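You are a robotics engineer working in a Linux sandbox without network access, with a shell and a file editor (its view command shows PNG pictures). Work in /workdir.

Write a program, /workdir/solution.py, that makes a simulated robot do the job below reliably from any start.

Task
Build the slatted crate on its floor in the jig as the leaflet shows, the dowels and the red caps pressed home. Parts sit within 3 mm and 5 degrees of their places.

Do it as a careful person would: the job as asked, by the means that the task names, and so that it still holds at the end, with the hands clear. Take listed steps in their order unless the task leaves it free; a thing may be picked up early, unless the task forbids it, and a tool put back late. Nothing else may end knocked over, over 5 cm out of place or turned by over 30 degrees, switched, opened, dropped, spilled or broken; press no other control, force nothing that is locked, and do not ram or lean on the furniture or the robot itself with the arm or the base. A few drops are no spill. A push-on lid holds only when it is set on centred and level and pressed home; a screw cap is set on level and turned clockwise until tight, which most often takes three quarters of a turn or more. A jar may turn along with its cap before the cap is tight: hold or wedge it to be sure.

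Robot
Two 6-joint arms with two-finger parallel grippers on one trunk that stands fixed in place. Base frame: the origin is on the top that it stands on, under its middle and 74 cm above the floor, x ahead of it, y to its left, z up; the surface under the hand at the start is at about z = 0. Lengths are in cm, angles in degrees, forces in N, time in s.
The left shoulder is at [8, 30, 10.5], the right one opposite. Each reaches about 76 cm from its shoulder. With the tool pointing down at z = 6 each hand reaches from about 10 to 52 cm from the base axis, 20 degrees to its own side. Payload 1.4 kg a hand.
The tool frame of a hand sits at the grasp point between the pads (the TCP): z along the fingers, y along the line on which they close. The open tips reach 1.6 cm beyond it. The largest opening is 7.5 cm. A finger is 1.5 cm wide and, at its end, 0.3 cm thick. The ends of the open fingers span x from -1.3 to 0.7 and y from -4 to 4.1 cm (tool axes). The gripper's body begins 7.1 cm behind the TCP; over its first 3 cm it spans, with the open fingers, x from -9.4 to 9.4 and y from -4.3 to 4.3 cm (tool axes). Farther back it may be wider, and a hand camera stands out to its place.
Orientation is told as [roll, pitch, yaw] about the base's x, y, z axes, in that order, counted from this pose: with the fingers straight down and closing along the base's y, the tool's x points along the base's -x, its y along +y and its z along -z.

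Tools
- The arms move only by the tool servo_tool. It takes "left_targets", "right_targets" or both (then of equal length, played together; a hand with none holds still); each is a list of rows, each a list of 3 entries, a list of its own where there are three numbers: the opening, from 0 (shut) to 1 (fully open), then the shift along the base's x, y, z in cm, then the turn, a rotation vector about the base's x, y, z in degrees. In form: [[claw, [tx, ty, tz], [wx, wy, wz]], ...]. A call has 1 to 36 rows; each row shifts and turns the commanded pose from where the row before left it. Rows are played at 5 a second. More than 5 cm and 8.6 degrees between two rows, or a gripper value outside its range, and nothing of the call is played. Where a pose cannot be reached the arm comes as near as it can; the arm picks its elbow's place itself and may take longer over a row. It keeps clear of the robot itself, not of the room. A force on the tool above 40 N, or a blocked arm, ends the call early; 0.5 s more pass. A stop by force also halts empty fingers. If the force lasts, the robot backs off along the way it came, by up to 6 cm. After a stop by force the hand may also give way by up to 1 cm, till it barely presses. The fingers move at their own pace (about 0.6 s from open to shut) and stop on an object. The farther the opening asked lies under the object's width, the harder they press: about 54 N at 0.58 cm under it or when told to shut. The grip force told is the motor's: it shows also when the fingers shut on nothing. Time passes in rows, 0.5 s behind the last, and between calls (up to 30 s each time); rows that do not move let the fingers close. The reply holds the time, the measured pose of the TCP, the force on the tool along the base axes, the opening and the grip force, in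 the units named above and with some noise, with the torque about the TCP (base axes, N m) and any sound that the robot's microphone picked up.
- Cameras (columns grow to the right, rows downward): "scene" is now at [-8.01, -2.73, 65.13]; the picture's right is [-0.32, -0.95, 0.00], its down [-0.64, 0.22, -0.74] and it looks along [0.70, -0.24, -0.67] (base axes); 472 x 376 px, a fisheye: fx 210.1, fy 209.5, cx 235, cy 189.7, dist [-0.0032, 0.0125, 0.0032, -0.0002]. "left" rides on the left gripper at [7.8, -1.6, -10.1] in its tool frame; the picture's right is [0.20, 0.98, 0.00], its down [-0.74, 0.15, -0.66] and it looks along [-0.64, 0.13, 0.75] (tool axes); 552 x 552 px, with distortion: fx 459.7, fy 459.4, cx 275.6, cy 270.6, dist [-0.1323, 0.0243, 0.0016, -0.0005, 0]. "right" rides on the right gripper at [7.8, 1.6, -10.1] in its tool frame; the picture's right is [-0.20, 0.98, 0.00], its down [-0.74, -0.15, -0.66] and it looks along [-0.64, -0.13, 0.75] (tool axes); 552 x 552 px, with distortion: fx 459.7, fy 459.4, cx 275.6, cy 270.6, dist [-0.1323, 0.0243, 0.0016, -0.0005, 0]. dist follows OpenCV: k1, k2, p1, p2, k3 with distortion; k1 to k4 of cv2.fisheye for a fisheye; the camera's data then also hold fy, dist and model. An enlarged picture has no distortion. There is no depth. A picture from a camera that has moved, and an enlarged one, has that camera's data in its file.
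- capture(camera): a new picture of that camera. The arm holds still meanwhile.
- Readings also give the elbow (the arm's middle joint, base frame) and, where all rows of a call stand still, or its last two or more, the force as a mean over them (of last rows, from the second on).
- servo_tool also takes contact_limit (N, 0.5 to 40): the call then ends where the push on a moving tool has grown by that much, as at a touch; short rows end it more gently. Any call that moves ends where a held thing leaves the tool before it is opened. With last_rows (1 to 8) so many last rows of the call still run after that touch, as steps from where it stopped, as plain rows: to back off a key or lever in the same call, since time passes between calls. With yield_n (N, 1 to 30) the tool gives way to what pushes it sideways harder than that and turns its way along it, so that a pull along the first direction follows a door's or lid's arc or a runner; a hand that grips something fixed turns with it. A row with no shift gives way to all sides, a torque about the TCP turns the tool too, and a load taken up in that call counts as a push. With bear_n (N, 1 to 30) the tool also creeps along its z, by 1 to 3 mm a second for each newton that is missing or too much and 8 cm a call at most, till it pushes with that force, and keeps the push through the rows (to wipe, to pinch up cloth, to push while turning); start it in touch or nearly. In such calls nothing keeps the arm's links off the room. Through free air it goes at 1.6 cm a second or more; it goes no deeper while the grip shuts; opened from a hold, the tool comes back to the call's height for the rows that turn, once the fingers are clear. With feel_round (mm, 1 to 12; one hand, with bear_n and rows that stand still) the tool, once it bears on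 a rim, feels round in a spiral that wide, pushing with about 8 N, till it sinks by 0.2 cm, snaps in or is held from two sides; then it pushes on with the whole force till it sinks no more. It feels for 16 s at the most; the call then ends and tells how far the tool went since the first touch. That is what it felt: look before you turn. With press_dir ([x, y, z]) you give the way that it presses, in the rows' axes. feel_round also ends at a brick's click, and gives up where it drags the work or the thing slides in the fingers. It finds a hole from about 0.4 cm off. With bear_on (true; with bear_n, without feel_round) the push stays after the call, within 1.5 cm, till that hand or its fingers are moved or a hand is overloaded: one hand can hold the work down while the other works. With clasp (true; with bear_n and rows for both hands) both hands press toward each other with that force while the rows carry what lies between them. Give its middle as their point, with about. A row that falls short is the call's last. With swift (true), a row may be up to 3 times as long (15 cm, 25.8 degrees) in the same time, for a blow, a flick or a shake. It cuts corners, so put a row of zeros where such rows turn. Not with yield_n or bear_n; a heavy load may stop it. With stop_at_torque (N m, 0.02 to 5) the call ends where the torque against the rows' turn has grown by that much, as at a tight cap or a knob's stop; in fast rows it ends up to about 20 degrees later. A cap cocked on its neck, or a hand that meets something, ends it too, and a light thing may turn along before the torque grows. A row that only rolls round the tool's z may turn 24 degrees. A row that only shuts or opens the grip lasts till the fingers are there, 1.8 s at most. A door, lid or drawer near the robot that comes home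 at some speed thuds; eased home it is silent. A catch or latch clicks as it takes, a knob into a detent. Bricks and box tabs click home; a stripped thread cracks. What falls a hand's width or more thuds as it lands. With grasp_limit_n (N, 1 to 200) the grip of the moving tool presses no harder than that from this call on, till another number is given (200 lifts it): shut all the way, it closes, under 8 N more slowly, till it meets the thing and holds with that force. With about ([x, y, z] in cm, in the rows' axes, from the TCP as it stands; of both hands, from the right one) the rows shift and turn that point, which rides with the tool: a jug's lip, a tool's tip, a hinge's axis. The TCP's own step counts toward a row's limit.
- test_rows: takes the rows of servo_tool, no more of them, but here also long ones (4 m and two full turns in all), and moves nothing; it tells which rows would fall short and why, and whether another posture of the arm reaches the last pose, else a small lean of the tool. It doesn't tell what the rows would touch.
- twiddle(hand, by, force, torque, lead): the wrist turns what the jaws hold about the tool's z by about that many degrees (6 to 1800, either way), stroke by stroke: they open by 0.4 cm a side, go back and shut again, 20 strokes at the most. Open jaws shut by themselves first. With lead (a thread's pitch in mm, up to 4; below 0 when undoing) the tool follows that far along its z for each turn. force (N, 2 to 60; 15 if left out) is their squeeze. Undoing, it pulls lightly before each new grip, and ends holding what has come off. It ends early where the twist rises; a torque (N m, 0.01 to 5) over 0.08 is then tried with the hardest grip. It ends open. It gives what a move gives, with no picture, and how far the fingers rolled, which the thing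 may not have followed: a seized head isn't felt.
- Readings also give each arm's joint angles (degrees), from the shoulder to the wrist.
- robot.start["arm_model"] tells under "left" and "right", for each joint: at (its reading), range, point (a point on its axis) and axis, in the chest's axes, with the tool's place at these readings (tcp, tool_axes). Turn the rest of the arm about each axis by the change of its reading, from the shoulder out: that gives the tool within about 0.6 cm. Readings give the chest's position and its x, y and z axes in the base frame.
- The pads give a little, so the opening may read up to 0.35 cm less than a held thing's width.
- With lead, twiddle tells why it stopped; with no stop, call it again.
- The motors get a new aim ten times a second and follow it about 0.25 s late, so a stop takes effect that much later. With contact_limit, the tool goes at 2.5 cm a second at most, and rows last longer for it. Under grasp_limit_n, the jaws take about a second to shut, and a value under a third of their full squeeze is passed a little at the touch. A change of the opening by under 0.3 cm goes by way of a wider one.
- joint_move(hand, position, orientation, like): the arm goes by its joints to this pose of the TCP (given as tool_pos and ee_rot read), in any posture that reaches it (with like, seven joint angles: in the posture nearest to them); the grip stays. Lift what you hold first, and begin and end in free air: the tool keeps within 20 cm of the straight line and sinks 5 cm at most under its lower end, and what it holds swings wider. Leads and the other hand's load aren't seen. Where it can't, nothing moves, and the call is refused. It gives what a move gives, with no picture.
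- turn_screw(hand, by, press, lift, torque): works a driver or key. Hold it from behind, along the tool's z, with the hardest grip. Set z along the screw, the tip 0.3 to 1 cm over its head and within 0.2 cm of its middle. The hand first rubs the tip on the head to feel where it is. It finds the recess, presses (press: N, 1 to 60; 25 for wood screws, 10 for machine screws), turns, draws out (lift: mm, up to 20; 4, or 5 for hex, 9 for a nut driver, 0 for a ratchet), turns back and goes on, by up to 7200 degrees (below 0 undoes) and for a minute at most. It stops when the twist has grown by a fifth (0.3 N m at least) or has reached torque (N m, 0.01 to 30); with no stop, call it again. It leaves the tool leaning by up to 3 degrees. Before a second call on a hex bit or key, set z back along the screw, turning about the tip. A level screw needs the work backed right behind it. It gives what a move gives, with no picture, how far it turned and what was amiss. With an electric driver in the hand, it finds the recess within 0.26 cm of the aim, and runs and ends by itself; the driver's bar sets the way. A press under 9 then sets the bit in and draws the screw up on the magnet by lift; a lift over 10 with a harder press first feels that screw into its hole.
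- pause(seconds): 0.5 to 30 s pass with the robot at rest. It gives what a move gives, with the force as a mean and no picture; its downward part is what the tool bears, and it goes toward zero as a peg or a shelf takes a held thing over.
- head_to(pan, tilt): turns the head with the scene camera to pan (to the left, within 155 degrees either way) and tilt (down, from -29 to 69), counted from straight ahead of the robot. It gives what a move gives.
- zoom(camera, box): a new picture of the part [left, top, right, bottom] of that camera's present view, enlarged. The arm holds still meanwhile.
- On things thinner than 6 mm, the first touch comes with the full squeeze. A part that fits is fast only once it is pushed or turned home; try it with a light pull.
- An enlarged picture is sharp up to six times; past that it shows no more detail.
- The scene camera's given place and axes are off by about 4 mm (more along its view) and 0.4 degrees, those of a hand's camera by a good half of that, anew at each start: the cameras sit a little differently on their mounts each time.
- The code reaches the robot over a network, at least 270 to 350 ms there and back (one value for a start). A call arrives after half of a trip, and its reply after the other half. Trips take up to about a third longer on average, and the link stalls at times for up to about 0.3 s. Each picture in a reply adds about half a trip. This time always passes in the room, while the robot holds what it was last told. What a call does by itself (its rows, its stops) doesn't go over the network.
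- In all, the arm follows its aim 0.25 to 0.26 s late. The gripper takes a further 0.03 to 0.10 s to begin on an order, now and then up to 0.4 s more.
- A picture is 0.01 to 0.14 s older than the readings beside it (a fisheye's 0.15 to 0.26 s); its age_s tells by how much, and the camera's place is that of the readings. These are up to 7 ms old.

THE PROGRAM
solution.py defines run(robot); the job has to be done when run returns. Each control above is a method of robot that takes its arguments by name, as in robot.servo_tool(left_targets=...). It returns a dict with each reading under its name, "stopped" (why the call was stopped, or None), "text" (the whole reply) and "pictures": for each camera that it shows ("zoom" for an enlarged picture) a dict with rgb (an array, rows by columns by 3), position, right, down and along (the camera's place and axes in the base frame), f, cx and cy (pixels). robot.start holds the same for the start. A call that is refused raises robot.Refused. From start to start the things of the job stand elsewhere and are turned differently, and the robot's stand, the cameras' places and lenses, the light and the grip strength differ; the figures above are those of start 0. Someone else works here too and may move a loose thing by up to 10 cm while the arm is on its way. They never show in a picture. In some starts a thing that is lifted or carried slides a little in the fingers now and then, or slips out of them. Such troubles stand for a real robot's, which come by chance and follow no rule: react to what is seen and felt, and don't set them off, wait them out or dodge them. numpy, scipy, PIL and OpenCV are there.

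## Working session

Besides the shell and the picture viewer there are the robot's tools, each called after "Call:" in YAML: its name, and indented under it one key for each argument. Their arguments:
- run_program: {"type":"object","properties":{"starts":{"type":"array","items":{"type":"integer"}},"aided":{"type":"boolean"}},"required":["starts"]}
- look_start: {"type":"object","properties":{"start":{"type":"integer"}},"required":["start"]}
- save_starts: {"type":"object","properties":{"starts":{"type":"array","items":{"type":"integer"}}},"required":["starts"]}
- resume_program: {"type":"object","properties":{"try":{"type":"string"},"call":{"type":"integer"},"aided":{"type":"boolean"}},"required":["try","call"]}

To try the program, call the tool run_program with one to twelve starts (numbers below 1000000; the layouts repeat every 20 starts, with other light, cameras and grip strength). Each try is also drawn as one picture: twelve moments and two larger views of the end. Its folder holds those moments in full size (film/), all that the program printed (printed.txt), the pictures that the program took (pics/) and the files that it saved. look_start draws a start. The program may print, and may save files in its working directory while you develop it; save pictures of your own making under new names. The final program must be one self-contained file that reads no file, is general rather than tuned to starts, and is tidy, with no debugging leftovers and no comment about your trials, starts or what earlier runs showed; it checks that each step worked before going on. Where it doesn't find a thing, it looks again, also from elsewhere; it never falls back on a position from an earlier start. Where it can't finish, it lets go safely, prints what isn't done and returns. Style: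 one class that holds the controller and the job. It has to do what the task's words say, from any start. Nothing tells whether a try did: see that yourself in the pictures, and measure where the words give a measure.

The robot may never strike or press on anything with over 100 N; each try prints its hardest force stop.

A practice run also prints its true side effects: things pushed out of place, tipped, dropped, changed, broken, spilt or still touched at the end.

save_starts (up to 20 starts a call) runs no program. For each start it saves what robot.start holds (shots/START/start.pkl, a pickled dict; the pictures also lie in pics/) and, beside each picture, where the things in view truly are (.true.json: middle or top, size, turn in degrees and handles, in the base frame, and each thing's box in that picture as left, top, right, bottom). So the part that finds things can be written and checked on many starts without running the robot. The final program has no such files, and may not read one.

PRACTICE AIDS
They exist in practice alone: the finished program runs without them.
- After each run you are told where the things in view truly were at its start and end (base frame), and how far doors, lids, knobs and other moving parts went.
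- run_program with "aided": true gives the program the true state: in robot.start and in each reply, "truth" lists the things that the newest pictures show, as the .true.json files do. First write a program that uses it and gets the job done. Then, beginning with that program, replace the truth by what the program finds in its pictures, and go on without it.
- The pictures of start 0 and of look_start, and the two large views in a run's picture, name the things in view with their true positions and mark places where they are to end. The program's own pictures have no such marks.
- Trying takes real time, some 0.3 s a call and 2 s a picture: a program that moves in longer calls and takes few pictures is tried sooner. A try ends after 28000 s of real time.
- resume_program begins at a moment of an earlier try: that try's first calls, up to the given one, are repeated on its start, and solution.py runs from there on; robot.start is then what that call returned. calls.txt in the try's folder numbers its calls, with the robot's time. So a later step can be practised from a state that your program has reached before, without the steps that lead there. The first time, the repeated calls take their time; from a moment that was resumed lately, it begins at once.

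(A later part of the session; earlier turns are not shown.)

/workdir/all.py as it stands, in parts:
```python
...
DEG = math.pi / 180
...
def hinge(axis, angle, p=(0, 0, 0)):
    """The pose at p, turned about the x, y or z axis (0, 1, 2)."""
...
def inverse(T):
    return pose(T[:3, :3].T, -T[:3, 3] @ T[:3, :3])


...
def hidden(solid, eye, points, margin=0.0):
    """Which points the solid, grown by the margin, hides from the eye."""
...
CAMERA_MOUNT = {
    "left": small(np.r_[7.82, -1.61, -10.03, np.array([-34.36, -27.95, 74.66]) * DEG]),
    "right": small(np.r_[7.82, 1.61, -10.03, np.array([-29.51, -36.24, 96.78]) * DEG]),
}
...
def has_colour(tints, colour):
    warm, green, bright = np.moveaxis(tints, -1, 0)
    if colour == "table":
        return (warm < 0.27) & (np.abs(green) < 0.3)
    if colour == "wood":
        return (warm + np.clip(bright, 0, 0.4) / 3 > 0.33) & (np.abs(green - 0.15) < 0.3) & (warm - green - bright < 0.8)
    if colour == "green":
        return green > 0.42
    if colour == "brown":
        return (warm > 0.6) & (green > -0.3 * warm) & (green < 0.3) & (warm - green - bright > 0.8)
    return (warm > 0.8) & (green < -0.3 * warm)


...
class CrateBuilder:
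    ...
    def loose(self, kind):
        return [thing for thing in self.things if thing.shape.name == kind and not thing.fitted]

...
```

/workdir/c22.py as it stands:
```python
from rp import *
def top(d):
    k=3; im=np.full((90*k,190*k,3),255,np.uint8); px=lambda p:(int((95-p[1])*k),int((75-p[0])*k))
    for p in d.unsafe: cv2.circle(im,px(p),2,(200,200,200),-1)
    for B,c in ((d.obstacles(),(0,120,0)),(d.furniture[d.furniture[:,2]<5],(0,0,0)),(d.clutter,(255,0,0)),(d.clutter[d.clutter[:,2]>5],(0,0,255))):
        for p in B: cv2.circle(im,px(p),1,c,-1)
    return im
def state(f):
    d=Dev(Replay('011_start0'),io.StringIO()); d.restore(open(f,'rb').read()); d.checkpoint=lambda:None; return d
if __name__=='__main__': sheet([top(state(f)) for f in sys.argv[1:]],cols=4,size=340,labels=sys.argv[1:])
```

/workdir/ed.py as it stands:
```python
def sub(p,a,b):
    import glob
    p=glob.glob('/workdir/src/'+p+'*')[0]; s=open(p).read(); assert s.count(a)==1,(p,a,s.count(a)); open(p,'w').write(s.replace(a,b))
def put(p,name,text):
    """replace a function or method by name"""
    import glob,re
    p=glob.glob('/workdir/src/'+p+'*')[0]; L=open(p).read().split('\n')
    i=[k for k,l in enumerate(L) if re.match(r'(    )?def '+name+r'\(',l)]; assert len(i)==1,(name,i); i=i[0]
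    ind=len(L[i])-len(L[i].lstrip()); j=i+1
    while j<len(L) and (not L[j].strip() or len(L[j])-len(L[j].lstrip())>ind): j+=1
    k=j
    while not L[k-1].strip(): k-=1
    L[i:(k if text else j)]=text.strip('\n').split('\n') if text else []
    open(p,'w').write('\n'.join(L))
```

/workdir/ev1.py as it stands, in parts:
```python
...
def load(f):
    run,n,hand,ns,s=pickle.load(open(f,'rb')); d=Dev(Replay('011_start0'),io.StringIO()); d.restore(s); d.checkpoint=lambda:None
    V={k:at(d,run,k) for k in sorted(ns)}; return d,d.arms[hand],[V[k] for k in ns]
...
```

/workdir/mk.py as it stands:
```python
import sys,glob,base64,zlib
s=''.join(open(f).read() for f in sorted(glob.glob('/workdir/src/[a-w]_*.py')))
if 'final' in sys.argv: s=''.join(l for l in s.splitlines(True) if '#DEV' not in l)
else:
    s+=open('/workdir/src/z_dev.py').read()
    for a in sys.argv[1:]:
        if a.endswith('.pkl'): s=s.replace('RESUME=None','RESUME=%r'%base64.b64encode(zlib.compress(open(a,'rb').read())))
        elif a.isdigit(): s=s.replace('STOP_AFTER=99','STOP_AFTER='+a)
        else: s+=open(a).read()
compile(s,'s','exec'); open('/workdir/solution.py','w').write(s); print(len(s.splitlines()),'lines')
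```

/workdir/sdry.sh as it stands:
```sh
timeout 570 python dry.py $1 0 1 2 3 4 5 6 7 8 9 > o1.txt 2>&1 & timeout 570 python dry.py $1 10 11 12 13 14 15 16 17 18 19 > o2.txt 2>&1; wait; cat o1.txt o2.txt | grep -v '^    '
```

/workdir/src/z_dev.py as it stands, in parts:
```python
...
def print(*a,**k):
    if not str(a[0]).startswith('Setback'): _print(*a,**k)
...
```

Call:
run_program:
  starts: [703,723,701,719,708]
  aided: true

```text
start 703: the program ran to its end; ended at 232 s after 104 calls; force stops 0; side effects: none; picture: runs/033_start703/film.png
truly, at the start (base frame, cm): long drilled slat middle [25.9, 33.9, 0.8], turned -85.0 degrees; long drilled slat middle [37.9, 28.3, 0.8], turned -89.0 degrees; short drilled slat middle [18.7, -22.9, 0.8], turned 171.0 degrees; short drilled slat middle [48.5, -26.0, 0.8], turned -91.0 degrees; green slat middle [15.9, 23.3, 0.8], turned -85.0 degrees; green slat middle [43.7, 30.3, 0.8], turned -94.0 degrees; short drilled slat middle [13.5, -1.9, 0.8], turned -58.0 degrees; short drilled slat middle [37.3, -27.1, 0.8], turned -117.0 degrees; long drilled slat middle [50.2, 30.2, 0.8], turned -91.0 degrees; long drilled slat middle [32.4, 33.7, 0.8], turned -89.0 degrees; crate handle middle [35.3, -46.5, 2.3], turned -179.0 degrees; crate handle middle [57.1, -20.4, 2.3], turned 119.0 degrees; corner dowel middle [33.8, -41.0, 6.8], turned -90.0 degrees; corner dowel middle [38.8, -41.0, 6.8], turned -90.0 degrees; dowel cap middle [20.6, -15.2, 1.1], turned -36.0 degrees; dowel cap middle [28.0, -15.9, 1.1], turned 83.0 degrees
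truly, at the end (base frame, cm): long drilled slat middle [37.9, 28.3, 0.8], turned -89.0 degrees; short drilled slat middle [18.7, -22.9, 0.8], turned 171.0 degrees; short drilled slat middle [48.5, -26.0, 0.8], turned -91.0 degrees; green slat middle [15.9, 23.3, 0.8], turned -85.0 degrees; green slat middle [43.7, 30.3, 0.8], turned -94.0 degrees; short drilled slat middle [13.5, -1.9, 0.8], turned -58.0 degrees; short drilled slat middle [37.3, -27.1, 0.8], turned -117.0 degrees; long drilled slat middle [50.2, 30.2, 0.8], turned -91.0 degrees; long drilled slat middle [32.8, 50.9, 0.8], turned -180.0 degrees; crate handle middle [35.3, -46.5, 2.3], turned -179.0 degrees; crate handle middle [57.1, -20.4, 2.3], turned 119.0 degrees; corner dowel middle [23.8, -41.0, 6.8], turned -90.0 degrees; corner dowel middle [28.8, -41.0, 6.8], turned -90.0 degrees; corner dowel middle [33.8, -41.0, 6.8], turned -90.0 degrees; corner dowel middle [38.8, -41.0, 6.8], turned -90.0 degrees; dowel cap middle [20.6, -15.2, 1.1], turned -36.0 degrees
FAIL KeyboardInterrupt() calls 104 pics 54 real 216 cpu 22 left 20

start 723: the program ran to its end; ended at 229 s after 104 calls; force stops 0; side effects: none; picture: runs/033_start723/film.png
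truly, at the start (base frame, cm): long drilled slat middle [25.9, 33.9, 0.8], turned -85.0 degrees; long drilled slat middle [37.9, 28.3, 0.8], turned -89.0 degrees; short drilled slat middle [18.7, -22.9, 0.8], turned 171.0 degrees; short drilled slat middle [48.5, -26.0, 0.8], turned -91.0 degrees; green slat middle [15.9, 23.3, 0.8], turned -85.0 degrees; green slat middle [43.7, 30.3, 0.8], turned -94.0 degrees; short drilled slat middle [13.5, -1.9, 0.8], turned -58.0 degrees; short drilled slat middle [37.3, -27.1, 0.8], turned -117.0 degrees; long drilled slat middle [50.2, 30.2, 0.8], turned -91.0 degrees; long drilled slat middle [32.4, 33.7, 0.8], turned -89.0 degrees; crate handle middle [35.3, -46.5, 2.3], turned -179.0 degrees; crate handle middle [57.1, -20.4, 2.3], turned 119.0 degrees; corner dowel middle [33.8, -41.0, 6.8], turned -90.0 degrees; corner dowel middle [38.8, -41.0, 6.8], turned -90.0 degrees; dowel cap middle [20.6, -15.2, 1.1], turned -36.0 degrees; dowel cap middle [28.0, -15.9, 1.1], turned 83.0 degrees
truly, at the end (base frame, cm): long drilled slat middle [37.9, 28.3, 0.8], turned -89.0 degrees; short drilled slat middle [18.7, -22.9, 0.8], turned 171.0 degrees; short drilled slat middle [48.5, -26.0, 0.8], turned -91.0 degrees; green slat middle [15.9, 23.3, 0.8], turned -85.0 degrees; green slat middle [43.7, 30.3, 0.8], turned -94.0 degrees; short drilled slat middle [13.5, -1.9, 0.8], turned -58.0 degrees; short drilled slat middle [37.3, -27.1, 0.8], turned -117.0 degrees; long drilled slat middle [50.2, 30.2, 0.8], turned -91.0 degrees; long drilled slat middle [33.0, 51.0, 0.8], turned -180.0 degrees; crate handle middle [35.3, -46.5, 2.3], turned -179.0 degrees; crate handle middle [57.1, -20.4, 2.3], turned 119.0 degrees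; corner dowel middle [23.8, -41.0, 6.8], turned -90.0 degrees; corner dowel middle [28.8, -41.0, 6.8], turned -90.0 degrees; corner dowel middle [33.8, -41.0, 6.8], turned -90.0 degrees; corner dowel middle [38.8, -41.0, 6.8], turned -90.0 degrees; dowel cap middle [20.6, -15.2, 1.1], turned -36.0 degrees
FAIL KeyboardInterrupt() calls 104 pics 54 real 216 cpu 22 left 20

start 701: the program ran to its end; ended at 211 s after 111 calls; force stops 0; side effects: none; picture: runs/033_start701/film.png
truly, at the start (base frame, cm): long drilled slat middle [13.0, 50.6, 0.8], turned -134.0 degrees; long drilled slat middle [38.3, 40.0, 0.8], turned -91.0 degrees; short drilled slat middle [9.2, -6.5, 0.8], turned 85.0 degrees; short drilled slat middle [55.6, 1.6, 0.8], turned 92.0 degrees; green slat middle [28.4, 40.1, 0.8], turned -86.0 degrees; green slat middle [45.2, 42.0, 0.8], turned -88.0 degrees; short drilled slat middle [48.8, -7.5, 0.8], turned 74.0 degrees; short drilled slat middle [24.3, -16.8, 0.8], turned -130.0 degrees; long drilled slat middle [50.4, 41.9, 0.8], turned -90.0 degrees; long drilled slat middle [33.3, 40.0, 0.8], turned -90.0 degrees; crate handle middle [38.8, -16.1, 2.3], turned 70.0 degrees; crate handle middle [58.6, -31.1, 2.3], turned 14.0 degrees; corner dowel middle [23.8, -31.0, 6.8], turned -90.0 degrees; corner dowel middle [28.8, -30.9, 6.8], turned -91.0 degrees; corner dowel middle [33.8, -30.9, 6.8], turned -79.0 degrees; corner dowel middle [38.8, -31.0, 6.8], turned -90.0 degrees
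truly, at the end (base frame, cm): long drilled slat middle [24.1, 57.1, 0.8], turned -157.0 degrees; long drilled slat middle [38.3, 40.0, 0.8], turned -91.0 degrees; short drilled slat middle [9.2, -6.5, 0.8], turned 85.0 degrees; short drilled slat middle [55.6, 1.6, 0.8], turned 92.0 degrees; green slat middle [28.4, 40.1, 0.8], turned -86.0 degrees; green slat middle [45.2, 42.0, 0.8], turned -88.0 degrees; short drilled slat middle [48.8, -7.5, 0.8], turned 74.0 degrees; short drilled slat middle [24.3, -16.8, 0.8], turned -130.0 degrees; long drilled slat middle [33.3, 40.0, 0.8], turned -90.0 degrees; crate handle middle [38.8, -16.1, 2.3], turned 70.0 degrees; crate handle middle [58.6, -31.1, 2.3], turned 14.0 degrees; corner dowel middle [23.8, -31.0, 6.8], turned -90.0 degrees; corner dowel middle [28.8, -30.9, 6.8], turned -91.0 degrees; corner dowel middle [33.8, -30.9, 6.8], turned -79.0 degrees; corner dowel middle [38.8, -31.0, 6.8], turned -90.0 degrees; dowel cap middle [19.6, -2.1, 1.1], turned 97.0 degrees
FAIL KeyboardInterrupt() calls 111 pics 55 real 200 cpu 17 left 20

start 719: the program ran to its end; ended at 241 s after 113 calls; force stops 0; side effects: none; picture: runs/033_start719/film.png
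truly, at the start (base frame, cm): long drilled slat middle [16.7, 60.8, 0.8], turned 68.0 degrees; long drilled slat middle [38.7, 69.8, 0.8], turned 96.0 degrees; short drilled slat middle [25.0, 2.5, 0.8], turned -94.0 degrees; short drilled slat middle [61.1, -6.0, 0.8], turned -123.0 degrees; green slat middle [29.1, 59.7, 0.8], turned -90.0 degrees; green slat middle [44.3, 60.0, 0.8], turned -90.0 degrees; short drilled slat middle [12.3, -5.1, 0.8], turned -127.0 degrees; short drilled slat middle [41.5, 14.3, 0.8], turned 0.0 degrees; long drilled slat middle [49.4, 43.8, 0.8], turned 95.0 degrees; long drilled slat middle [33.3, 60.0, 0.8], turned -90.0 degrees; crate handle middle [35.1, 3.0, 2.3], turned -76.0 degrees; crate handle middle [48.2, -10.5, 2.3], turned -86.0 degrees; corner dowel middle [23.8, -11.0, 6.8], turned -90.0 degrees; corner dowel middle [28.8, -11.0, 6.8], turned -90.0 degrees; corner dowel middle [33.8, -11.0, 6.8], turned -90.0 degrees; corner dowel middle [38.8, -11.0, 6.8], turned -90.0 degrees
truly, at the end (base frame, cm): long drilled slat middle [14.8, 63.0, 0.8], turned 68.0 degrees; long drilled slat middle [38.7, 69.8, 0.8], turned 96.0 degrees; short drilled slat middle [25.0, 2.5, 0.8], turned -94.0 degrees; short drilled slat middle [61.1, -6.0, 0.8], turned -123.0 degrees; green slat middle [29.1, 59.7, 0.8], turned -90.0 degrees; green slat middle [44.3, 60.0, 0.8], turned -90.0 degrees; short drilled slat middle [12.3, -5.1, 0.8], turned -127.0 degrees; short drilled slat middle [41.5, 14.3, 0.8], turned 0.0 degrees; long drilled slat middle [49.4, 43.8, 0.8], turned 95.0 degrees; long drilled slat middle [33.3, 60.0, 0.8], turned -90.0 degrees; crate handle middle [35.1, 3.0, 2.3], turned -76.0 degrees; crate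 handle middle [48.2, -10.5, 2.3], turned -86.0 degrees; corner dowel middle [23.8, -11.0, 6.8], turned -90.0 degrees; corner dowel middle [28.8, -11.0, 6.8], turned -90.0 degrees; corner dowel middle [33.8, -11.0, 6.8], turned -90.0 degrees; corner dowel middle [38.8, -11.0, 6.8], turned -90.0 degrees
FAIL KeyboardInterrupt() calls 113 pics 57 real 228 cpu 18 left 20

start 708: the program ran to its end; ended at 295 s after 137 calls; force stops 0; side effects: none; picture: runs/033_start708/film.png
truly, at the start (base frame, cm): long drilled slat middle [15.1, 60.6, 0.8], turned 45.0 degrees; long drilled slat middle [39.2, 61.6, 0.8], turned -91.0 degrees; short drilled slat middle [27.3, 4.7, 0.8], turned 105.0 degrees; short drilled slat middle [56.5, -11.9, 0.8], turned 117.0 degrees; green slat middle [27.4, 62.3, 0.8], turned -89.0 degrees; green slat middle [44.4, 60.8, 0.8], turned -91.0 degrees; short drilled slat middle [15.4, -6.8, 0.8], turned 81.0 degrees; short drilled slat middle [41.1, 5.1, 0.8], turned 66.0 degrees; long drilled slat middle [49.5, 60.2, 0.8], turned -91.0 degrees; long drilled slat middle [33.5, 63.6, 0.8], turned -85.0 degrees; crate handle middle [33.3, 3.0, 2.3], turned -90.0 degrees; crate handle middle [56.0, 12.1, 2.3], turned -100.0 degrees; corner dowel middle [23.8, -11.0, 6.8], turned -90.0 degrees; corner dowel middle [28.8, -11.0, 6.8], turned -90.0 degrees; corner dowel middle [33.8, -11.0, 6.8], turned -90.0 degrees; corner dowel middle [38.8, -11.0, 6.8], turned -90.0 degrees
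truly, at the end (base frame, cm): long drilled slat middle [15.2, 62.9, 0.8], turned 67.0 degrees; long drilled slat middle [39.2, 61.6, 0.8], turned -91.0 degrees; short drilled slat middle [27.3, 4.7, 0.8], turned 105.0 degrees; short drilled slat middle [56.5, -11.9, 0.8], turned 117.0 degrees; green slat middle [27.4, 62.3, 0.8], turned -89.0 degrees; short drilled slat middle [15.4, -6.8, 0.8], turned 81.0 degrees; short drilled slat middle [41.1, 5.1, 0.8], turned 66.0 degrees; long drilled slat middle [49.5, 60.2, 0.8], turned -91.0 degrees; long drilled slat middle [33.5, 63.6, 0.8], turned -85.0 degrees; crate handle middle [33.3, 3.0, 2.3], turned -90.0 degrees; crate handle middle [56.0, 12.1, 2.3], turned -100.0 degrees; corner dowel middle [23.8, -11.0, 6.8], turned -90.0 degrees; corner dowel middle [28.8, -11.0, 6.8], turned -90.0 degrees; corner dowel middle [33.8, -11.0, 6.8], turned -90.0 degrees; corner dowel middle [38.8, -11.0, 6.8], turned -90.0 degrees; dowel cap middle [13.3, 20.5, 1.1], turned -49.0 degrees
FAIL KeyboardInterrupt() calls 137 pics 65 real 307 cpu 31 left 20
```

```bash
cd /workdir; cat > c75.py <<'EOF'
from c22 import *
import re
np.set_printoptions(precision=1,suppress=True,linewidth=200)
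for run in sorted(glob.glob('runs/%s_*'%sys.argv[1])):
    n=max(int(re.findall(r'state(\d+)',f)[0]) for f in glob.glob(run+'/state*')); d=state(f'{run}/state{n}.pkl'); L=pickle.load(open(run+'/log.pkl','rb'))
    print(run,[(c.T[:3,3].round(1).tolist(),c.missed) for c in d.loose('cap')],len(d.lost))
    print('  truth',[x['centre'] for x in [e[3]['truth'] for e in L if e[1]=='capture'][-1] if 'cap' in x['name']])
    print(''.join('  '+l[:150] for l in open(run+'/log.txt') if '  rake' in l or 'SETB' in l or 'likel' in l),end='')
EOF
python c75.py 033
```

```text
runs/033_start701 [([10.1, 9.1, 0.0], 0), ([18.5, 10.6, 0.0], 0), ([19.6, -2.1, 0.0], 0), ([11.7, 14.8, 0.0], 0)] 0
  truth [[19.6, -2.1, 1.1]]
  94   rake 6.645122672493406 [11.8 20.7  0. ] [22.8 24.   3.6] [22.8 17.1  3.6] [-9.8  0.  -2.1]
runs/033_start703 [([51.3, -3.0, 0.0], 0), ([20.7, -15.2, 0.0], 0), ([28.1, -15.9, 0.0], 0), ([-3.2, -18.0, 0.0], 0)] 0
  truth []
  88   rake 12.878558248009565 [  4.9 -17.8   0. ] [ 18.7 -17.8   2.8] [  9.8 -17.8   2.8] [-9.9  0.  -1.4]
runs/033_start708 [([7.3, 6.5, 0.0], 0), ([17.3, 14.5, 0.0], 0), ([13.2, 20.5, 0.0], 0), ([18.0, 20.6, 0.0], 0)] 0
  truth [[13.3, 20.5, 1.1], [18.1, 20.6, 1.1]]
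  91   rake 3.930455639731863 [15.7 29.4  0. ] [24.2 35.1  4.2] [26.7 25.6  4.2] [9.3 2.5 2.6]
  119   rake 9.884933600426283 [10.7 18.9  0. ] [13.3  7.8  3.6] [16.7  9.7  3.6] [ 4.9 -8.5  2.1]
runs/033_start719 [([11.0, 11.9, 0.0], 0), ([16.4, 15.7, 0.0], 0), ([17.1, 40.8, 0.0], 0), ([20.9, 33.5, 0.0], 0)] 0
  truth [[16.4, 15.7, 1.1]]
  97   rake 8.65873696519279 [12.8 24.4  0. ] [21.8 18.5  5.6] [26.4 35.8  5.6] [ 9.  -2.4  3.7]
runs/033_start723 [([51.3, -3.1, 0.0], 0), ([20.7, -15.2, 0.0], 0), ([28.1, -15.9, 0.0], 0), ([-3.4, -18.0, 0.0], 0)] 0
  truth []
  88   rake 12.353816470959234 [  4.9 -17.8   0. ] [ 18.7 -17.8   2.8] [  9.8 -17.8   2.8] [-9.9  0.  -1.4]
```

```bash
cd /workdir && python mk.py final && awk 'length>120{print FILENAME": "FNR": "length": "$0}' solution.py | cut -c1-190; python - <<'EOF'
import re,ast
s=open('/workdir/solution.py').read(); t=ast.parse(s)
names=set()
for n in ast.walk(t):
    if isinstance(n,ast.FunctionDef): names.add(n.name)
for n in t.body:
    if isinstance(n,ast.Assign):
        for x in ast.walk(n.targets[0]):
            if isinstance(x,ast.Name): names.add(x.id)
    if isinstance(n,(ast.Import,ast.ImportFrom)): names|={a.asname or a.name for a in n.names}
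print([n for n in names if len(re.findall(r'\b'+n+r'\b',s))<2])
EOF
python -m pyflakes solution.py 2>&1 | head; sh sdry.sh | cut -c1-260
```

```text
2752 lines
solution.py: 693: 121:         return (warm + np.clip(bright, 0, 0.4) / 3 > 0.33) & (np.abs(green - 0.15) < 0.3) & (warm - green - bright < 0.8)
solution.py: 1663: 122:         mounts = [hinge(2, spin) @ hinge(0, -11 * DEG) @ inverse(CAMERA_MOUNT[hand]) for spin in np.arange(12) * 30 * DEG]
solution.py: 1684: 126:             shown = (np.abs(rays[:, :2]).max(1) < 0.58 * rays[:, 2]) & ~hidden(np.r_[screen, own], camera[:3, 3], points, 0.3)
solution.py: 2682: 121:         """Sees from two sides whether the crate stands upright; if not, the cap that is farthest off is to be redone."""
['__init__']
python3.13: No module named pyflakes
/st_0 ok t 1256 calls 345 pics 324 cpu 16  Rd1/20 Rd0/10 Rd0/10 Rd0/10 Rl2 Ll2? Rs2?? Rs1? Rg2 Lg3 Rs2 Rs2 Rl3 Ll3 Rh2 Rh1??????? Rc3/25?? Rc1/20??? Rc0/10??? Rc2/15??? Rc0/10
/st_1 ok t 1391 calls 378 pics 358 cpu 20 ??? RAKE[ Ll7??????>]??? Ld3/53 Ld0/10?????? Rd2/40???!??? Ld0/10??? Rd1/20 Rd0/10 Ll3 Ll1??? Ls0?????? Rs2??? Lg3 Lg1 Ls4 Rs2 Ll3 Ll1 Lh6 Rh2?????? Lc0/15?????? Rc3/25 Rc1/20 Lc0/10?????? Rc2/15???
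/st_2 ok t 1245 calls 344 pics 319 cpu 12  Rd0/10 Rd0/10 Rd0/10 Rd0/10?????? Rl2??? Rl2 Rs1 Rs0 Rg2 Rg3????????? Rs2??? Rs3 Rl3 Rl4 Rh2 Rh4 Rc1/15 Rc0/10??? Rc1/10??? Rc0/10
/st_3 ok t 1443 calls 380 pics 351 cpu 28 ??? RAKE[ Rg15??????>]?????? Rd2/35??? Ld0/10? Rd1/20? Rd0/10 Rd0/10 Ll3 Ll2???? Ls1?????? Rs1??? Rg2 Lg2 Rs4! Rs1 Ll3 Ll2 Rh4! Rh2??? Lc1/20??? Rc1/15 Rc4/30 Lc0/10 Rc4/40 Rc0/10
/st_4 ok t 1503 calls 401 pics 361 cpu 21  RAKE[ Ll12???>] Ld1/20 Ld2/20 Ld2/25 Ld0/10 Rd2/25!? Ld0/10? Ll3r2 Ll3? Ls0? Ls1 Lg3r2 RAKE[ Ll13???>] Lg3 Ls0 Ls8 Ll3r2 Ll3? Lh0? Lh1 Lc0/10?????? Lc1/10????????? Lc1/10?????? Lc1/10???
/st_5 ok t 1262 calls 344 pics 318 cpu 13  Rd0/10 Rd0/10 Rd0/10 Rd0/10 Rl1 Rl1??? Rs1??? Rs0 Rg2 Rg3 Rs1 Rs0 Rl2 Rl3 Rh1??? Rh6???? Rc1/15? Rc0/10? Rc1/10 Rc0/10
/st_6 ok t 1393 calls 387 pics 366 cpu 23  RAKE[ Ll6???>] Ld2/34 Ld0/10 Ld2/40??? Ld0/10??? Rd2/40 Ld0/10 Rd1/20 Ll3r2 Ll1 Ls0 Ls1 Lg3r2 Lg1 Ls1 Ls8> Ls1 Ll3r2 Ll2 Lh0 Rh4??? Lc0/10?????? Lc1/15?????? Lc0/10??? Lc2/15
/st_7 ok t 1345 calls 367 pics 333 cpu 15  Ld2/35 Ld0/10 Ld2/40??? Ld0/10??? Rd2/35 Ld0/10 Rd1/20??? Ll2??? Ll1??? Ls0??? Ls1 Lg2 Lg1 Ls0 Ls2 Ll2 Ll1 Lh4??? Rh5???r2 Lc0/10?????? Lc1/15?????? Lc0/10??? Lc1/10
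/st_8 ok t 1408 calls 385 pics 365 cpu 28  RAKE[ Ll8???>] RAKE[ Ll5???>] Ld1/14 Ld1/14 Ld2/24 Ld0/10 Ld2/29 Ld0/10 Ll4r2 Ll3 Ls0 Ls0 Lg4r2 Lg3 Ls1 Ls4 Ll4r2 Ll6 Lh0 Lh3??? Lc0/10????????? Lc0/10????????? Lc0/10?????? Lc0/10???
/st_9 ok t 1418 calls 381 pics 356 cpu 20  RAKE[ Ll6???>] Ld0/10 Ld1/14 Ld1/19 Ld2/29 Ld0/10 Ll3r2 Ll2?????? Ls0?????? Ls1????????? Lg3???r2 Lg4 Ls1 Rs2> Ls0 Ll3r2 Ll6 Lh1 Lh2??? Lc0/10??? Lc0/10?????? Lc0/10??? Lc1/10
st_10 ok t 1248 calls 343 pics 319 cpu 12  Rd0/10 Rd0/10 Rd0/10 Rd0/10? Rl2?r2 Rl1 Rs1??? Rs0??? Rg3r2 Rg3 Rs1 Rs2 Rl3 Rl5 Rh1 Rh1 Rc1/15??? Rc0/10?????? Rc1/10??? Rc1/10
st_11 ok t 1273 calls 343 pics 315 cpu 16 ????????? Rd2/35??? Ld0/10? Rd1/20 Rd0/10? Rd0/10? Rl3 Ll1?? Ls3? Rs0 Lg3 Lg1?????? Rs4???! Rs1 Ll3 Ll1 Rh3! Rh3?????? Lc1/15?????? Rc1/10??? Lc1/10??? Rc1/10???
st_12 ok t 1433 calls 390 pics 364 cpu 32  RAKE[ Rl5???>] RAKE[ Rl5???>] Rd2/25 Ld1/15 Rd0/10 Rd0/10 Rd0/10 Rl2 Ll2 Rs2 Rs1 Rg3 Lg2 Rs2 Rs1 Rl4 Ll3 Rh2 Rh2????????? Lc3/30??? Lc1/20??? Rc0/15??? Lc2/20??? Rc0/10???
st_13 ok t 1262 calls 344 pics 319 cpu 13  Ld0/10 Ld1/15 Ld1/20 Ld2/25? Ll3?r2 Ll2??? Ls0??? Ls0 Lg3r2 Lg2 Ls1 Ls1 Ll3r2 Ll5 Lh2 Lh8??? Lc0/10??? Lc0/10??? Lc0/10??? Lc1/10
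st_14 ok t 1371 calls 378 pics 361 cpu 18  RAKE[ Ll7???>] Ld2/35 Ld0/10 Ld2/40??? Ld0/10??? Rd2/40 Ld0/10 Rd1/20 Ll3r2 Ll2 Ls0 Ls2 Lg3r2 Lg2??? Ls6??? Rs4 Ll3r2 Ll2?????? Lh1??? Lh3 Lc0/10??? Lc1/15????????? Lc0/10?????? Lc1/10???
st_15 ok t 1251 calls 347 pics 320 cpu 16  Rd0/10 Rd0/10 Rd0/10 Rd1/15 Rl4r2?????? Rl2????????? Rs1????????? Rs1??? Rg4r2 Rg3 Rs3 Rs4> Rs0 Rl4 Ll4! Rh1 Rh3 Rc1/20 Rc0/15??? Rc1/10??? Rc1/10
st_16 ok t 1240 calls 334 pics 319 cpu 16  Ld0/10 Ld0/9 Ld0/9 Ld1/14 Ll4r2 Ll2??? Ls1??? Ls0 Lg4r2 Lg3 Ls1??? Ls2??? Ll4 Ll5 Lh1 Lh10 Lc1/20?????? Lc1/15??? Lc2/15 Lc1/15
st_17 ok t 1249 calls 343 pics 324 cpu 16  Ld1/15 Ld1/15 Ld1/20 Ld2/30??? Ld0/10??? Ll5r4 Ll3r2 Ls0 Ls0 Lg5r4 Lg4r2 Ls1 Ls3 Ll5r4 Ll12??? Lh1??? Lh2????????? Lc1/15????????? Lc1/15??? Lc0/10??? Lc1/10
st_18 ok t 1311 calls 347 pics 323 cpu 16 ?????? Rd3/36??? Ld0/10? Rd1/21 Rd0/11 Rd0/11 Ll4 Ll2 Ls2 Rs1 Lg4 Lg3 Rs4 Rs3 Ll4 Ll2?????? Rh4??? Rh4????????? Lc1/20?????? Rc1/15??? Lc1/10??? Rc1/15
st_19 ok t 1354 calls 368 pics 352 cpu 21  RAKE[ Ll10???>] Ld0/9 Ld1/14 Ld1/19 Ld2/24 Ll2 Ll2? Ls0? Ls0? Lg3 Lg2 Ls3 Rs2> Ls0 Ll4 Ll6 Lh0 Lh2??? Lc0/10?????? Lc0/10?????? Lc0/10??? Lc1/10
```

```bash
cd /workdir && cat src/c_vis.py; sed -n 76,300p src/d_map.py
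```

```text
# ---------------------------------------------------------------- cameras and edges

OPPONENT = np.array([[1 / 3, 1 / 3, 1 / 3], [0.7, -0.7, 0], [0.4, 0.4, -0.8]], np.float32)


def make_view(picture):
    axes = np.array([picture["right"], picture["down"], picture["along"]]).T
    told = pose(Rotation.from_matrix(axes).as_matrix(), picture["position"])
    return Record(rgb=np.asarray(picture["rgb"], np.uint8), cache={}, told=told, T=told,
                  focal=np.array([picture["f"], picture.get("fy", picture["f"])], float),
                  centre=np.array([picture["cx"], picture["cy"]], float),
                  model=picture.get("model"), dist=picture.get("dist"))


def tones_of(view):
    """The picture as brightness and two colour contrasts."""
    if "tones" not in view.cache:
        view.cache["tones"] = cv2.GaussianBlur(cv2.transform(view.rgb.astype(np.float32), OPPONENT), (0, 0), 0.7)
    return view.cache["tones"]


def pixels(view, rays):
    """Where points, given in the camera's frame, fall in the picture."""
    k = view.dist
    if view.model == "fisheye":
        angle = np.arctan2(size(rays[..., :2]), rays[..., 2])[..., None]
        flat = unit(rays[..., :2]) * angle * np.polyval([k[3], k[2], k[1], k[0], 1], angle ** 2)
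    else:
        flat = rays[..., :2] / np.maximum(rays[..., 2:], 1e-3)
        if view.model:
            x, y = flat[..., :1], flat[..., 1:]
            square = np.minimum(x * x + y * y, 4)
            flat = flat * (1 + square * (k[0] + square * (k[1] + square * k[4])) + 2 * (k[2] * y + k[3] * x))
            flat = flat + square * [k[3], k[2]]
    return flat * view.focal + view.centre


def project(view, points):
    return pixels(view, carry(inverse(view.T), points))


def in_frame(view, uv, border=3):
    return ((uv > border) & (uv < np.array(view.rgb.shape[1::-1]) - 1 - border)).all(-1)


def sample(image, uv):
    uv = np.clip(uv, -1e4, 1e4).astype(np.float32)
    return cv2.remap(image, uv, None, cv2.INTER_LINEAR, borderMode=cv2.BORDER_REPLICATE)


def edge_worth(step, brightness):
    """From 0 to 1: how clear a step in tone across two pixels is."""
    contrast = np.maximum(step / (brightness + 25) - 0.02, 0)
    return contrast / (contrast + 0.06)


def edge_field(view, blur):
    """Edge strength with its doubled direction, smeared out for a coarse search."""
    if 0 not in view.cache:
        gx, gy = (cv2.Sobel(tones_of(view), -1, *order) / 4 for order in ((1, 0), (0, 1)))
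        field = np.dstack([(gx * gx - gy * gy).sum(2), 2 * (gx * gy).sum(2)])
        view.cache[0] = unit(field) * edge_worth(np.sqrt(size(field)), tones_of(view)[..., 0])[..., None] ** 2
    if blur not in view.cache:
        view.cache[blur] = cv2.GaussianBlur(view.cache[0], (0, 0), blur) * (math.hypot(blur, 1.5) / 1.5)
    return view.cache[blur]


def linearise(view, Y, marks):
    """Pixels of the marks at pose Y, their edges' normals, and their motion per step of Y."""
    R = Y[:3, :3]
    rays = carry(Y, marks[:, :3])
    uv = pixels(view, rays + 0.01 * np.r_[[[0, 0, 0]], R.T][:, None])
    slide = (uv[1:] - uv[0]).transpose(1, 2, 0) / 0.01
    along = unit(np.einsum("nij,nj->ni", slide, marks[:, 3:6]))
    return uv[0], along[:, ::-1] * [1, -1], np.concatenate([slide, np.cross(marks[:, None, :3], slide)], 2)


def nearest_edges(view, uv, normals, spread):
    """For each mark the offset of the likeliest edge along its normal, and that edge's worth."""
    offsets = np.arange(-2.5 * spread - 2, 2.5 * spread + 2.1, 0.5)
    lines = uv[:, None] + offsets[:, None] * normals[:, None]
    along = (normals[:, ::-1] * [1.2, -1.2])[:, None]
    tones = (sample(tones_of(view), lines + along) + sample(tones_of(view), lines - along)) / 2
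    steps = size(tones[:, 4:] - tones[:, :-4])
    before, here, after = steps[:, :-2], steps[:, 1:-1], steps[:, 2:]
    worth = edge_worth(here, tones[:, 3:-3, 0]) * ((here >= before) & (here > after))
    offsets = offsets[3:-3]
    best = np.arange(len(uv)), (worth * np.exp(-0.5 * (offsets / spread) ** 2)).argmax(1)
    bend = np.maximum(2 * here[best] - before[best] - after[best], 1e-3)
    return offsets[best[1]] + np.clip((after[best] - before[best]) / bend, -1, 1) / 4, worth[best]


def refine(view, Y, prior, marks, step, spreads):
    """Pulls the marks onto the picture's edges, from the pose Y plus a step."""
    line = marks[:, 6].astype(int)
    for spread in spreads:
        uv, normals, motion = linearise(view, Y @ small(step), marks)
        offset, worth = nearest_edges(view, uv, normals, spread)
        worth = worth * in_frame(view, uv)
        rows = np.einsum("ni,nij->nj", normals, motion)
        target = offset + rows @ step
        shared = 0.3 ** 2 + (0.012 * size(rows[:, :3])) ** 2
        trust = worth / (0.4 ** 2 + shared * np.bincount(line, worth)[line] / 2)
        for scale in (spread, spread * 0.6):
            agree = 1 / (1 + ((target - rows @ step) / scale) ** 2) ** 2
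            weighted = rows.T * trust * agree
            step = np.linalg.solve(weighted @ rows + prior, weighted @ target)
    hits = worth * np.exp(-0.5 * ((target - rows @ step) / 0.9) ** 2)
    root = np.sqrt(trust * agree)
    return Record(step=step, rows=rows * root[:, None], target=target * root, hits=hits, marks=marks,
                  support=hits.mean(), surprise=step @ prior @ step)


def fit_outline(view, Y, covariance, marks_at):
    """Fits an outline whose pose in the camera's frame is about Y. None if too little of it shows."""
    marks = marks_at(Y)
    if len(marks) < 12:
        return None
    covariance = covariance + 1e-9 * np.eye(6)
    prior = np.linalg.inv(covariance)
    uv, normals, motion = linearise(view, Y, marks)
    rows = np.einsum("ni,nij->nj", normals, motion)
    doubt = math.sqrt(((rows @ covariance) * rows).sum(1).max())
    blur = int(np.clip(round(doubt / 5), 1, 7))
    starts = [np.zeros(6)]
    if doubt > 1.5:
        draws = np.random.default_rng(0).normal(0, 1.3, (int(np.clip(150 * doubt, 400, 4000)), 6))
        steps = draws @ np.linalg.cholesky(covariance).T
        some = slice(None, None, len(marks) // 100 + 1)
        facing = np.c_[normals[some, 0] ** 2 - normals[some, 1] ** 2, 2 * normals[some].prod(1)]
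        spots = uv[some] + (steps @ motion[some].reshape(-1, 6).T).reshape(len(steps), -1, 2)
        score = np.clip((sample(edge_field(view, blur), spots) * facing).sum(2), 0, 1).mean(1)
        moves = steps @ rows[some].T
        for _ in range(3 if doubt < 6 else 7):
            best = score.argmax()
            starts.append(steps[best])
            score[np.abs(moves - moves[best]).max(1) < 2 + 2 * blur] = -1
    spreads = [s for s in (10, 6, 3.5) if s < 2.5 * blur] + [2, 1.3]
    fit = max((refine(view, Y, prior, marks, start, spreads) for start in starts),
              key=lambda fit: fit.support - 0.008 * fit.surprise)
    marks = marks_at(Y @ small(fit.step)) if doubt > 1.5 else marks
    return refine(view, Y, prior, marks, fit.step, [1.3, 1.3]) if len(marks) >= 12 else None


def ends_agree(shape, fit):
    """False if a bar's fit rests on its sides alone while one of its ends should be in view."""
    crosswise = np.abs(fit.marks[:, 3]) < 0.8
    ends = [fit.hits[crosswise & (end * fit.marks[:, 0] > shape.reach - 1)] for end in (1, -1)]
    return not shape.reach or all(len(hits) < 14 or hits.mean() > 0.2 for hits in ends)


def best_support(sightings):
    """How well the best of some pictures shows a thing; fully if none can tell."""
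    return max((fit.support if fit else 0.0 for fit in sightings if fit is not None), default=1.0)


def shown_marks(view, Y, lines, screen):
    """Point, direction and line number of each mark that is in the picture and not behind the screen."""
    marks = np.concatenate([np.c_[line, np.full(len(line), k)] for k, line in enumerate(lines)])
    marks = marks[in_frame(view, pixels(view, carry(Y, marks[:, :3])))]
    return marks[~hidden(screen, np.zeros(3), carry(Y, marks[:, :3]))]



def rod_score(view, feet):
    """How well a dowel that stands in the rack fits at each of these places."""
    across = unit(np.cross(feet - view.T[:3, 3], EZ)) * 0.85
    score, left = np.zeros(len(feet)), np.arange(len(feet))
    for height in (12.5, 10.7, 8.9, 7.1, 5.3):
        if not len(left):
            return score * 0
        points = feet[left] + height * EZ
        uv = project(view, np.array([points, points + across[left], points - across[left], feet[left] + 14.2 * EZ]))
        inside = in_frame(view, uv).all(0)
        left, uv = left[inside], np.round(uv[:, inside]).astype(int)
        tones = tones_of(view)[uv[..., 1], uv[..., 0]]
        worth = edge_worth(size(tones[1:] - tones[0]) / 2, tones[0, :, 0]).min(0)
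        wooden = has_colour(tint_off_table(view, view.rgb[uv[0, :, 1], uv[0, :, 0]]), "wood")
        score[left] += worth / 5
        left = left[wooden & (worth > 0.15)]
    left = left[~hidden(view.screen, view.T[:3, 3], feet[left] + 13.5 * EZ)]
    return score * np.isin(np.arange(len(feet)), left)


def add_to_chart(chart, view, screen=()):
    """Enters what a picture shows, leaving out what the robot or the screen hides."""
    eye = view.T[:3, 3]
    coarse = np.stack(np.mgrid[:len(chart.holes):4, :len(chart.holes[0]):4], -1)
    points = cell_points(coarse + 1.5, SLAT_THICK)
    shown = in_frame(view, project(view, points), 6) & (unit(eye - points)[..., 2] > 0.45)
    shown[shown] = ~hidden(np.concatenate([view.screen, *screen]), eye, points[shown], 0.4)
    if not shown.any():
        return
    (a, b), (c, d) = coarse[shown].min(0), coarse[shown].max(0) + 4
    cells = np.stack(np.mgrid[a:c, b:d], -1)
    shown = shown.repeat(4, 0).repeat(4, 1)[a:c, b:d]
    rgb = sample(view.rgb, project(view, cell_points(cells, SLAT_THICK))).astype(np.float32)
    tints = tint_off_table(view, cv2.GaussianBlur(rgb, (0, 0), 1.0))
    barer = shown & ~(size(chart.barest[a:c, b:d, :2]) < size(tints[..., :2]))
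    glare = has_colour(tints, "table") & (tints[..., 2] > 0.2) & has_colour(chart.tint[a:c, b:d], "wood")
    chart.tint[a:c, b:d][shown & ~glare], chart.barest[a:c, b:d][barer] = tints[shown & ~glare], tints[barer]
    chart.holes[a:c, b:d] = np.maximum(chart.holes[a:c, b:d], hole_score(rgb.mean(2)) * shown)


def add_rods(chart, view):
    """Enters where a picture may show a dowel that stands in the rack."""
    feet = cell_points(np.stack(np.mgrid[:len(chart.holes):2, :len(chart.holes[0]):2], -1) + 0.5)
    shown = in_frame(view, project(view, feet + 9 * EZ)) & (unit(view.T[:3, 3] - feet - 13 * EZ)[..., 2] > 0.25)
    score = np.zeros(shown.shape)
    score[shown] = rod_score(view, feet[shown])
    chart.rods += cv2.dilate(score.repeat(2, 0).repeat(2, 1), disc(0.5))
    view.cache.clear()


def chart_holes(chart):
    peaks = (chart.holes == cv2.dilate(chart.holes, disc(1.0))) & (chart.holes > 0.74)
    return cell_points(np.argwhere(peaks))


def chart_bars(chart):
    """Likely slats and handles as (kind, pose), the likeliest first: a hole at the end of a strip of one colour."""
    rays, roundness, found = circle(240), cv2.dilate(chart.holes, disc(0.3)), []
    for hole, kind in itertools.product(chart_holes(chart), ("green", "long", "handle", "short")):
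        shape = SHAPES[kind]
        strip = lattice((1, -0.6, 0), (2 * shape.reach - 1, 0.6, 0), 0.6)
        points = hole + rays[:, None] * strip[:, :1] + np.cross(EZ, rays)[:, None] * strip[:, 1:2]
        share = has_colour(read_chart(chart.tint, points), shape.colour).mean(1)
        far_hole = np.clip(read_chart(roundness, hole + 2 * shape.reach * rays) - 0.55, 0, 1)
        k = (ndimage.gaussian_filter1d(share, 2, mode="wrap") + far_hole).argmax()
        score = share[k] + far_hole[k] + read_chart(chart.holes, hole)
        if score > 1.75 and share[k] > 0.6 and (kind != "short" or far_hole[k] > 0.15):
            centre = hole + shape.reach * rays[k] + SLAT_THICK / 2 * EZ
            found.append((score, kind, hinge(2, heading(rays[k]), centre)))
    return [entry[1:] for entry in sorted(found, key=lambda entry: -entry[0])]


def chart_floor(chart):
    """The floor's pose: four holes at the corners of a board."""
    holes = chart_holes(chart)
    for a, b in itertools.permutations(holes, 2):
        if abs(size(b - a) - 20.4) < 0.8:
            T = hinge(2, heading(b - a) - math.pi / 2, (a + b) / 2) @ pose(p=(6.1, 0, 0))
            miss = size(carry(T, 1.02 * SOCKETS)[:, None] - holes).min(1)
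            board = read_chart(chart.tint, carry(T, lattice((-5, -7, 0), (5, 7, 0), 1.0)))
            if miss.max() < 0.9 and has_colour(board, "table").mean() < 0.2:
                return shifted(T, FLOOR_TOP * EZ)
    return None


def blobs(mask, thinnest):
    """The points of each patch of a mask, without its parts that are thinner than this."""
    mask = cv2.morphologyEx(mask.astype(np.uint8), cv2.MORPH_OPEN, disc(thinnest / 2))
    labels = ndimage.label(mask)[0]
    return [cell_points(np.argwhere(labels[box] == k + 1) + [box[0].start, box[1].start])
            for k, box in enumerate(ndimage.find_objects(labels))]


def chart_caps(chart):
    """The caps, as (kind, pose): red patches of their size with the table round them."""
    found = []
    for points in blobs(has_colour(chart.tint, "red"), 1.0):
        centre = points.mean(0)
        around = has_colour(read_chart(chart.tint, centre + 2.9 * circle(24)), "table").mean()
        if 1.8 < len(points) * CELL ** 2 < 12 and size(points - centre).max() < 2.7 and around > 0.3:
            found.append(("cap", pose(p=centre)))
    return found


def chart_rack(chart):
    """The likeliest pose of the rack: four rods in a row."""
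    rods = cv2.GaussianBlur(chart.rods, (0, 0), 2)
    peaks = cell_points(np.argwhere((rods == cv2.dilate(rods, disc(1.5))) & (rods > 0.2)))
    best, T = 0.0, None
    for peak, hole in itertools.product(peaks, RACK_HOLES[:2]):
        rows = peak + circle(180)[:, None] * (RACK_HOLES - hole)[:, None]
        scores = np.sqrt(read_chart(rods, rows)).sum(1)
        k = scores.argmax()
        if scores[k] > best:
            best, T = scores[k], hinge(2, 2 * k * DEG, rows[k].mean(0))
    return T


def chart_clutter(chart):
    """Low balls on what lies on the table or borders it."""
    table = has_colour(chart.barest, "table")
    other = cv2.erode((~np.isnan(chart.barest[..., 0]) & ~table).astype(np.uint8), disc(0.6))[::8, ::8] > 0
    other &= ndimage.distance_transform_edt(~table[::8, ::8]) < 9
    return balls_at(cell_points(8 * np.argwhere(other), 2.8), 0.8)


def chart_backdrop(chart, nearest):
    """Balls on what ends the table beyond this x: leaflets that stand leaning back, and the wall behind them."""
    other = ~np.isnan(chart.tint[..., 0]) & ~has_colour(chart.tint, "table")
    other = cv2.morphologyEx(other.astype(np.uint8), cv2.MORPH_CLOSE, disc(0.6))
    first, run = round((nearest - CHART_LOW[0]) / CELL), round(4 / CELL)
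    columns = np.pad(other[first:, ::13], ((0, run), (0, 0)), constant_values=1)
    ends = first + sliding_window_view(columns, run, axis=0).all(2).argmax(0)
    fronts = cell_points(np.c_[ndimage.grey_opening(ends, 5), 13 * np.arange(len(ends))]) + 2 * EX
    wall = np.percentile(fronts[:, 0], 85)
    slope = lattice((0, 0, 0), (16, 0, 24), 2.0)
    slope = slope[slope[:, 0] + slope[:, 2] / 2 < 16] @ [[1, 0, 0], [0, 1, 0], [0.5, 0, 1]]
    sheets = (fronts[:, None] + slope).reshape(-1, 3)
    return np.r_[balls_at(sheets[sheets[:, 0] < wall - 1], 1.0),
                 balls_at(lattice((wall + 2.2, -90, 0), (wall + 2.2, 90, 51), 3.0), 2.5)]


# ---------------------------------------------------------------- parts that have fallen

def colour_votes(view, colour, points, solids, covered):
    """For each point: 1 if it shows this colour where bare table was, -2 if it shows another, else about 0."""
    eye, uv = view.T[:3, 3], project(view, points)
    shown = in_frame(view, uv)
    shown[shown] = ~hidden(np.r_[view.screen, solids], eye, points[shown])
    mask = has_colour(tint_off_table(view, cv2.GaussianBlur(view.rgb, (0, 0), 1.0)), colour)
    coloured = shown.copy()
    coloured[shown] = mask[tuple(np.round(uv[shown]).astype(int).T[::-1])]
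    rays = points[coloured] - eye
    behind = eye - rays * eye[2] / np.minimum(rays[:, 2:], -1)
    bare = covered.query(behind[:, :2].clip((-4, -90), (66, 90)))[0] > 1.5
    votes = -2.0 * shown
    votes[coloured] = 0.15 + 0.85 * (bare & ~hidden(solids, eye, behind))
    return votes


def likely_axes(votes, shape):
    """The middles and directions, in a grid of half centimetres, of the rods that gather most votes."""
    chance, cells = np.random.default_rng(0), np.argwhere(votes > 0.45 * max(votes.max(), 1))
    if len(cells) < 2:
        return []
    span = np.ptp(shape.hull, axis=0).max()
    rod = np.linspace(1 - span, span - 1, round(span) + 1)[:, None]
    first, second = cells[chance.integers(len(cells), size=(2, 6000))] + chance.uniform(-0.5, 0.5, (2, 6000, 3))
    middles, axes = (first + second) / 2, unit(first - second)
    smooth = ndimage.gaussian_filter(votes, 0.4 * np.ptp(shape.hull[:, 1]), mode="nearest")

    def gathered(middles, axes):
        points = middles[:, None] + rod * axes[:, None]
        return ndimage.map_coordinates(smooth, points.T, order=1, mode="grid-constant", cval=-2).mean(0)

    scores, found = gathered(middles, axes), []
    for _ in range(3):
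        middle, axis = middles[scores.argmax()], axes[scores.argmax()]
        for step in (3, 2, 1, 0.5):
            near = middle + chance.normal(0, step / 2, (400, 3)) + chance.normal(0, step, (400, 1)) * axis
            turned = unit(axis + chance.normal(0, step / 2 / span, (400, 3)))
            near[0], turned[0] = middle, axis
            best = gathered(near, turned).argmax()
            middle, axis = near[best], turned[best]
        found.append((middle, axis))
        scores[size(np.cross(middles - middle, axis)) < 5] = -99
    return found


def poses_along(shape, middle, axis):
    """The ways in which a part may lie with its length along this axis."""
    slope = hinge(2, heading(axis), middle) @ hinge(1, -math.asin(axis[2]))
    if shape.name == "cap":
        ways = [hinge(2, k * 45 * DEG, middle) @ hinge(1, 90 * DEG) for k in range(8)]
        return [T @ pose(p=-0.9 * EZ) for T in [pose(p=middle), hinge(0, math.pi, middle)] + ways]
    if shape.name == "dowel":
        return [slope @ hinge(1, 90 * DEG) @ pose(p=-DOWEL_LENGTH / 2 * EZ)]
    rolls = (0, -30, 30, -65, 65, -95, 95) if shape.name == "handle" else (0, -30, 30, -60, 60, 90)
    return [slope @ hinge(0, roll * DEG) for roll in rolls]


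def tidied(shape, T):
    """Of the poses in which a part looks the same, the most upright one; flat on the table if it is nearly so."""
    if T[2, 2] < 0 and shape.name not in ("handle", "cap"):
        T = turned_over(shape, T)
    if not shape.reach:
        T = T @ hinge(2, heading(T[2, :2]))
    up = max((*T[:3, :3].T, *-T[:3, :3].T), key=lambda axis: axis[2])
    flat = pose(turn(np.cross(up, EZ)) @ T[:3, :3], T[:3, 3])
    flat = shifted(flat, -carry(flat, shape.hull)[:, 2].min() * EZ)
    return flat if np.abs(carry(flat - T, shape.hull)).max() < 0.35 else T
```

```bash
cd /workdir && cat > e1.py <<'EOF'
from ed import *
sub('d_','''        return (warm + np.clip(bright, 0, 0.4) / 3 > 0.33) & (np.abs(green - 0.15) < 0.3) & (warm - green - bright < 0.8)
''','''        return (warm + np.clip(bright, 0, 0.4) / 3 > 0.33) & (np.abs(green - 0.15) < 0.3) & ~stained
''')
sub('d_','''(green < 0.3) & (warm - green - bright > 0.8)''','''(green < 0.3) & stained''')
sub('d_','''np.moveaxis(tints, -1, 0)
''','''np.moveaxis(tints, -1, 0)
    stained = warm - green - bright > 0.8
''')
sub('m_','''        mounts = [hinge(2, spin) @ hinge(0, -11 * DEG) @ inverse(CAMERA_MOUNT[hand]) for spin in np.arange(12) * 30 * DEG]
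''','''        mounts = [hinge(2, k * 30 * DEG) @ hinge(0, -11 * DEG) @ inverse(CAMERA_MOUNT[hand]) for k in range(12)]
''')
sub('m_','''            shown = (np.abs(rays[:, :2]).max(1) < 0.58 * rays[:, 2]) & ~hidden(np.r_[screen, own], camera[:3, 3], points, 0.3)
''','''            shown = np.abs(rays[:, :2]).max(1) < 0.58 * rays[:, 2]
            shown &= ~hidden(np.r_[screen, own], camera[:3, 3], points, 0.3)
''')
sub('p_','''"""Sees from two sides whether the crate stands upright; if not, the cap that is farthest off is to be redone."""''','''"""Sees from two sides whether the crate stands upright; if not, the cap farthest off is to be redone."""''')
EOF
python e1.py; python mk.py; rm -rf src_034; cp -r src src_034
```

```text
2864 lines
```

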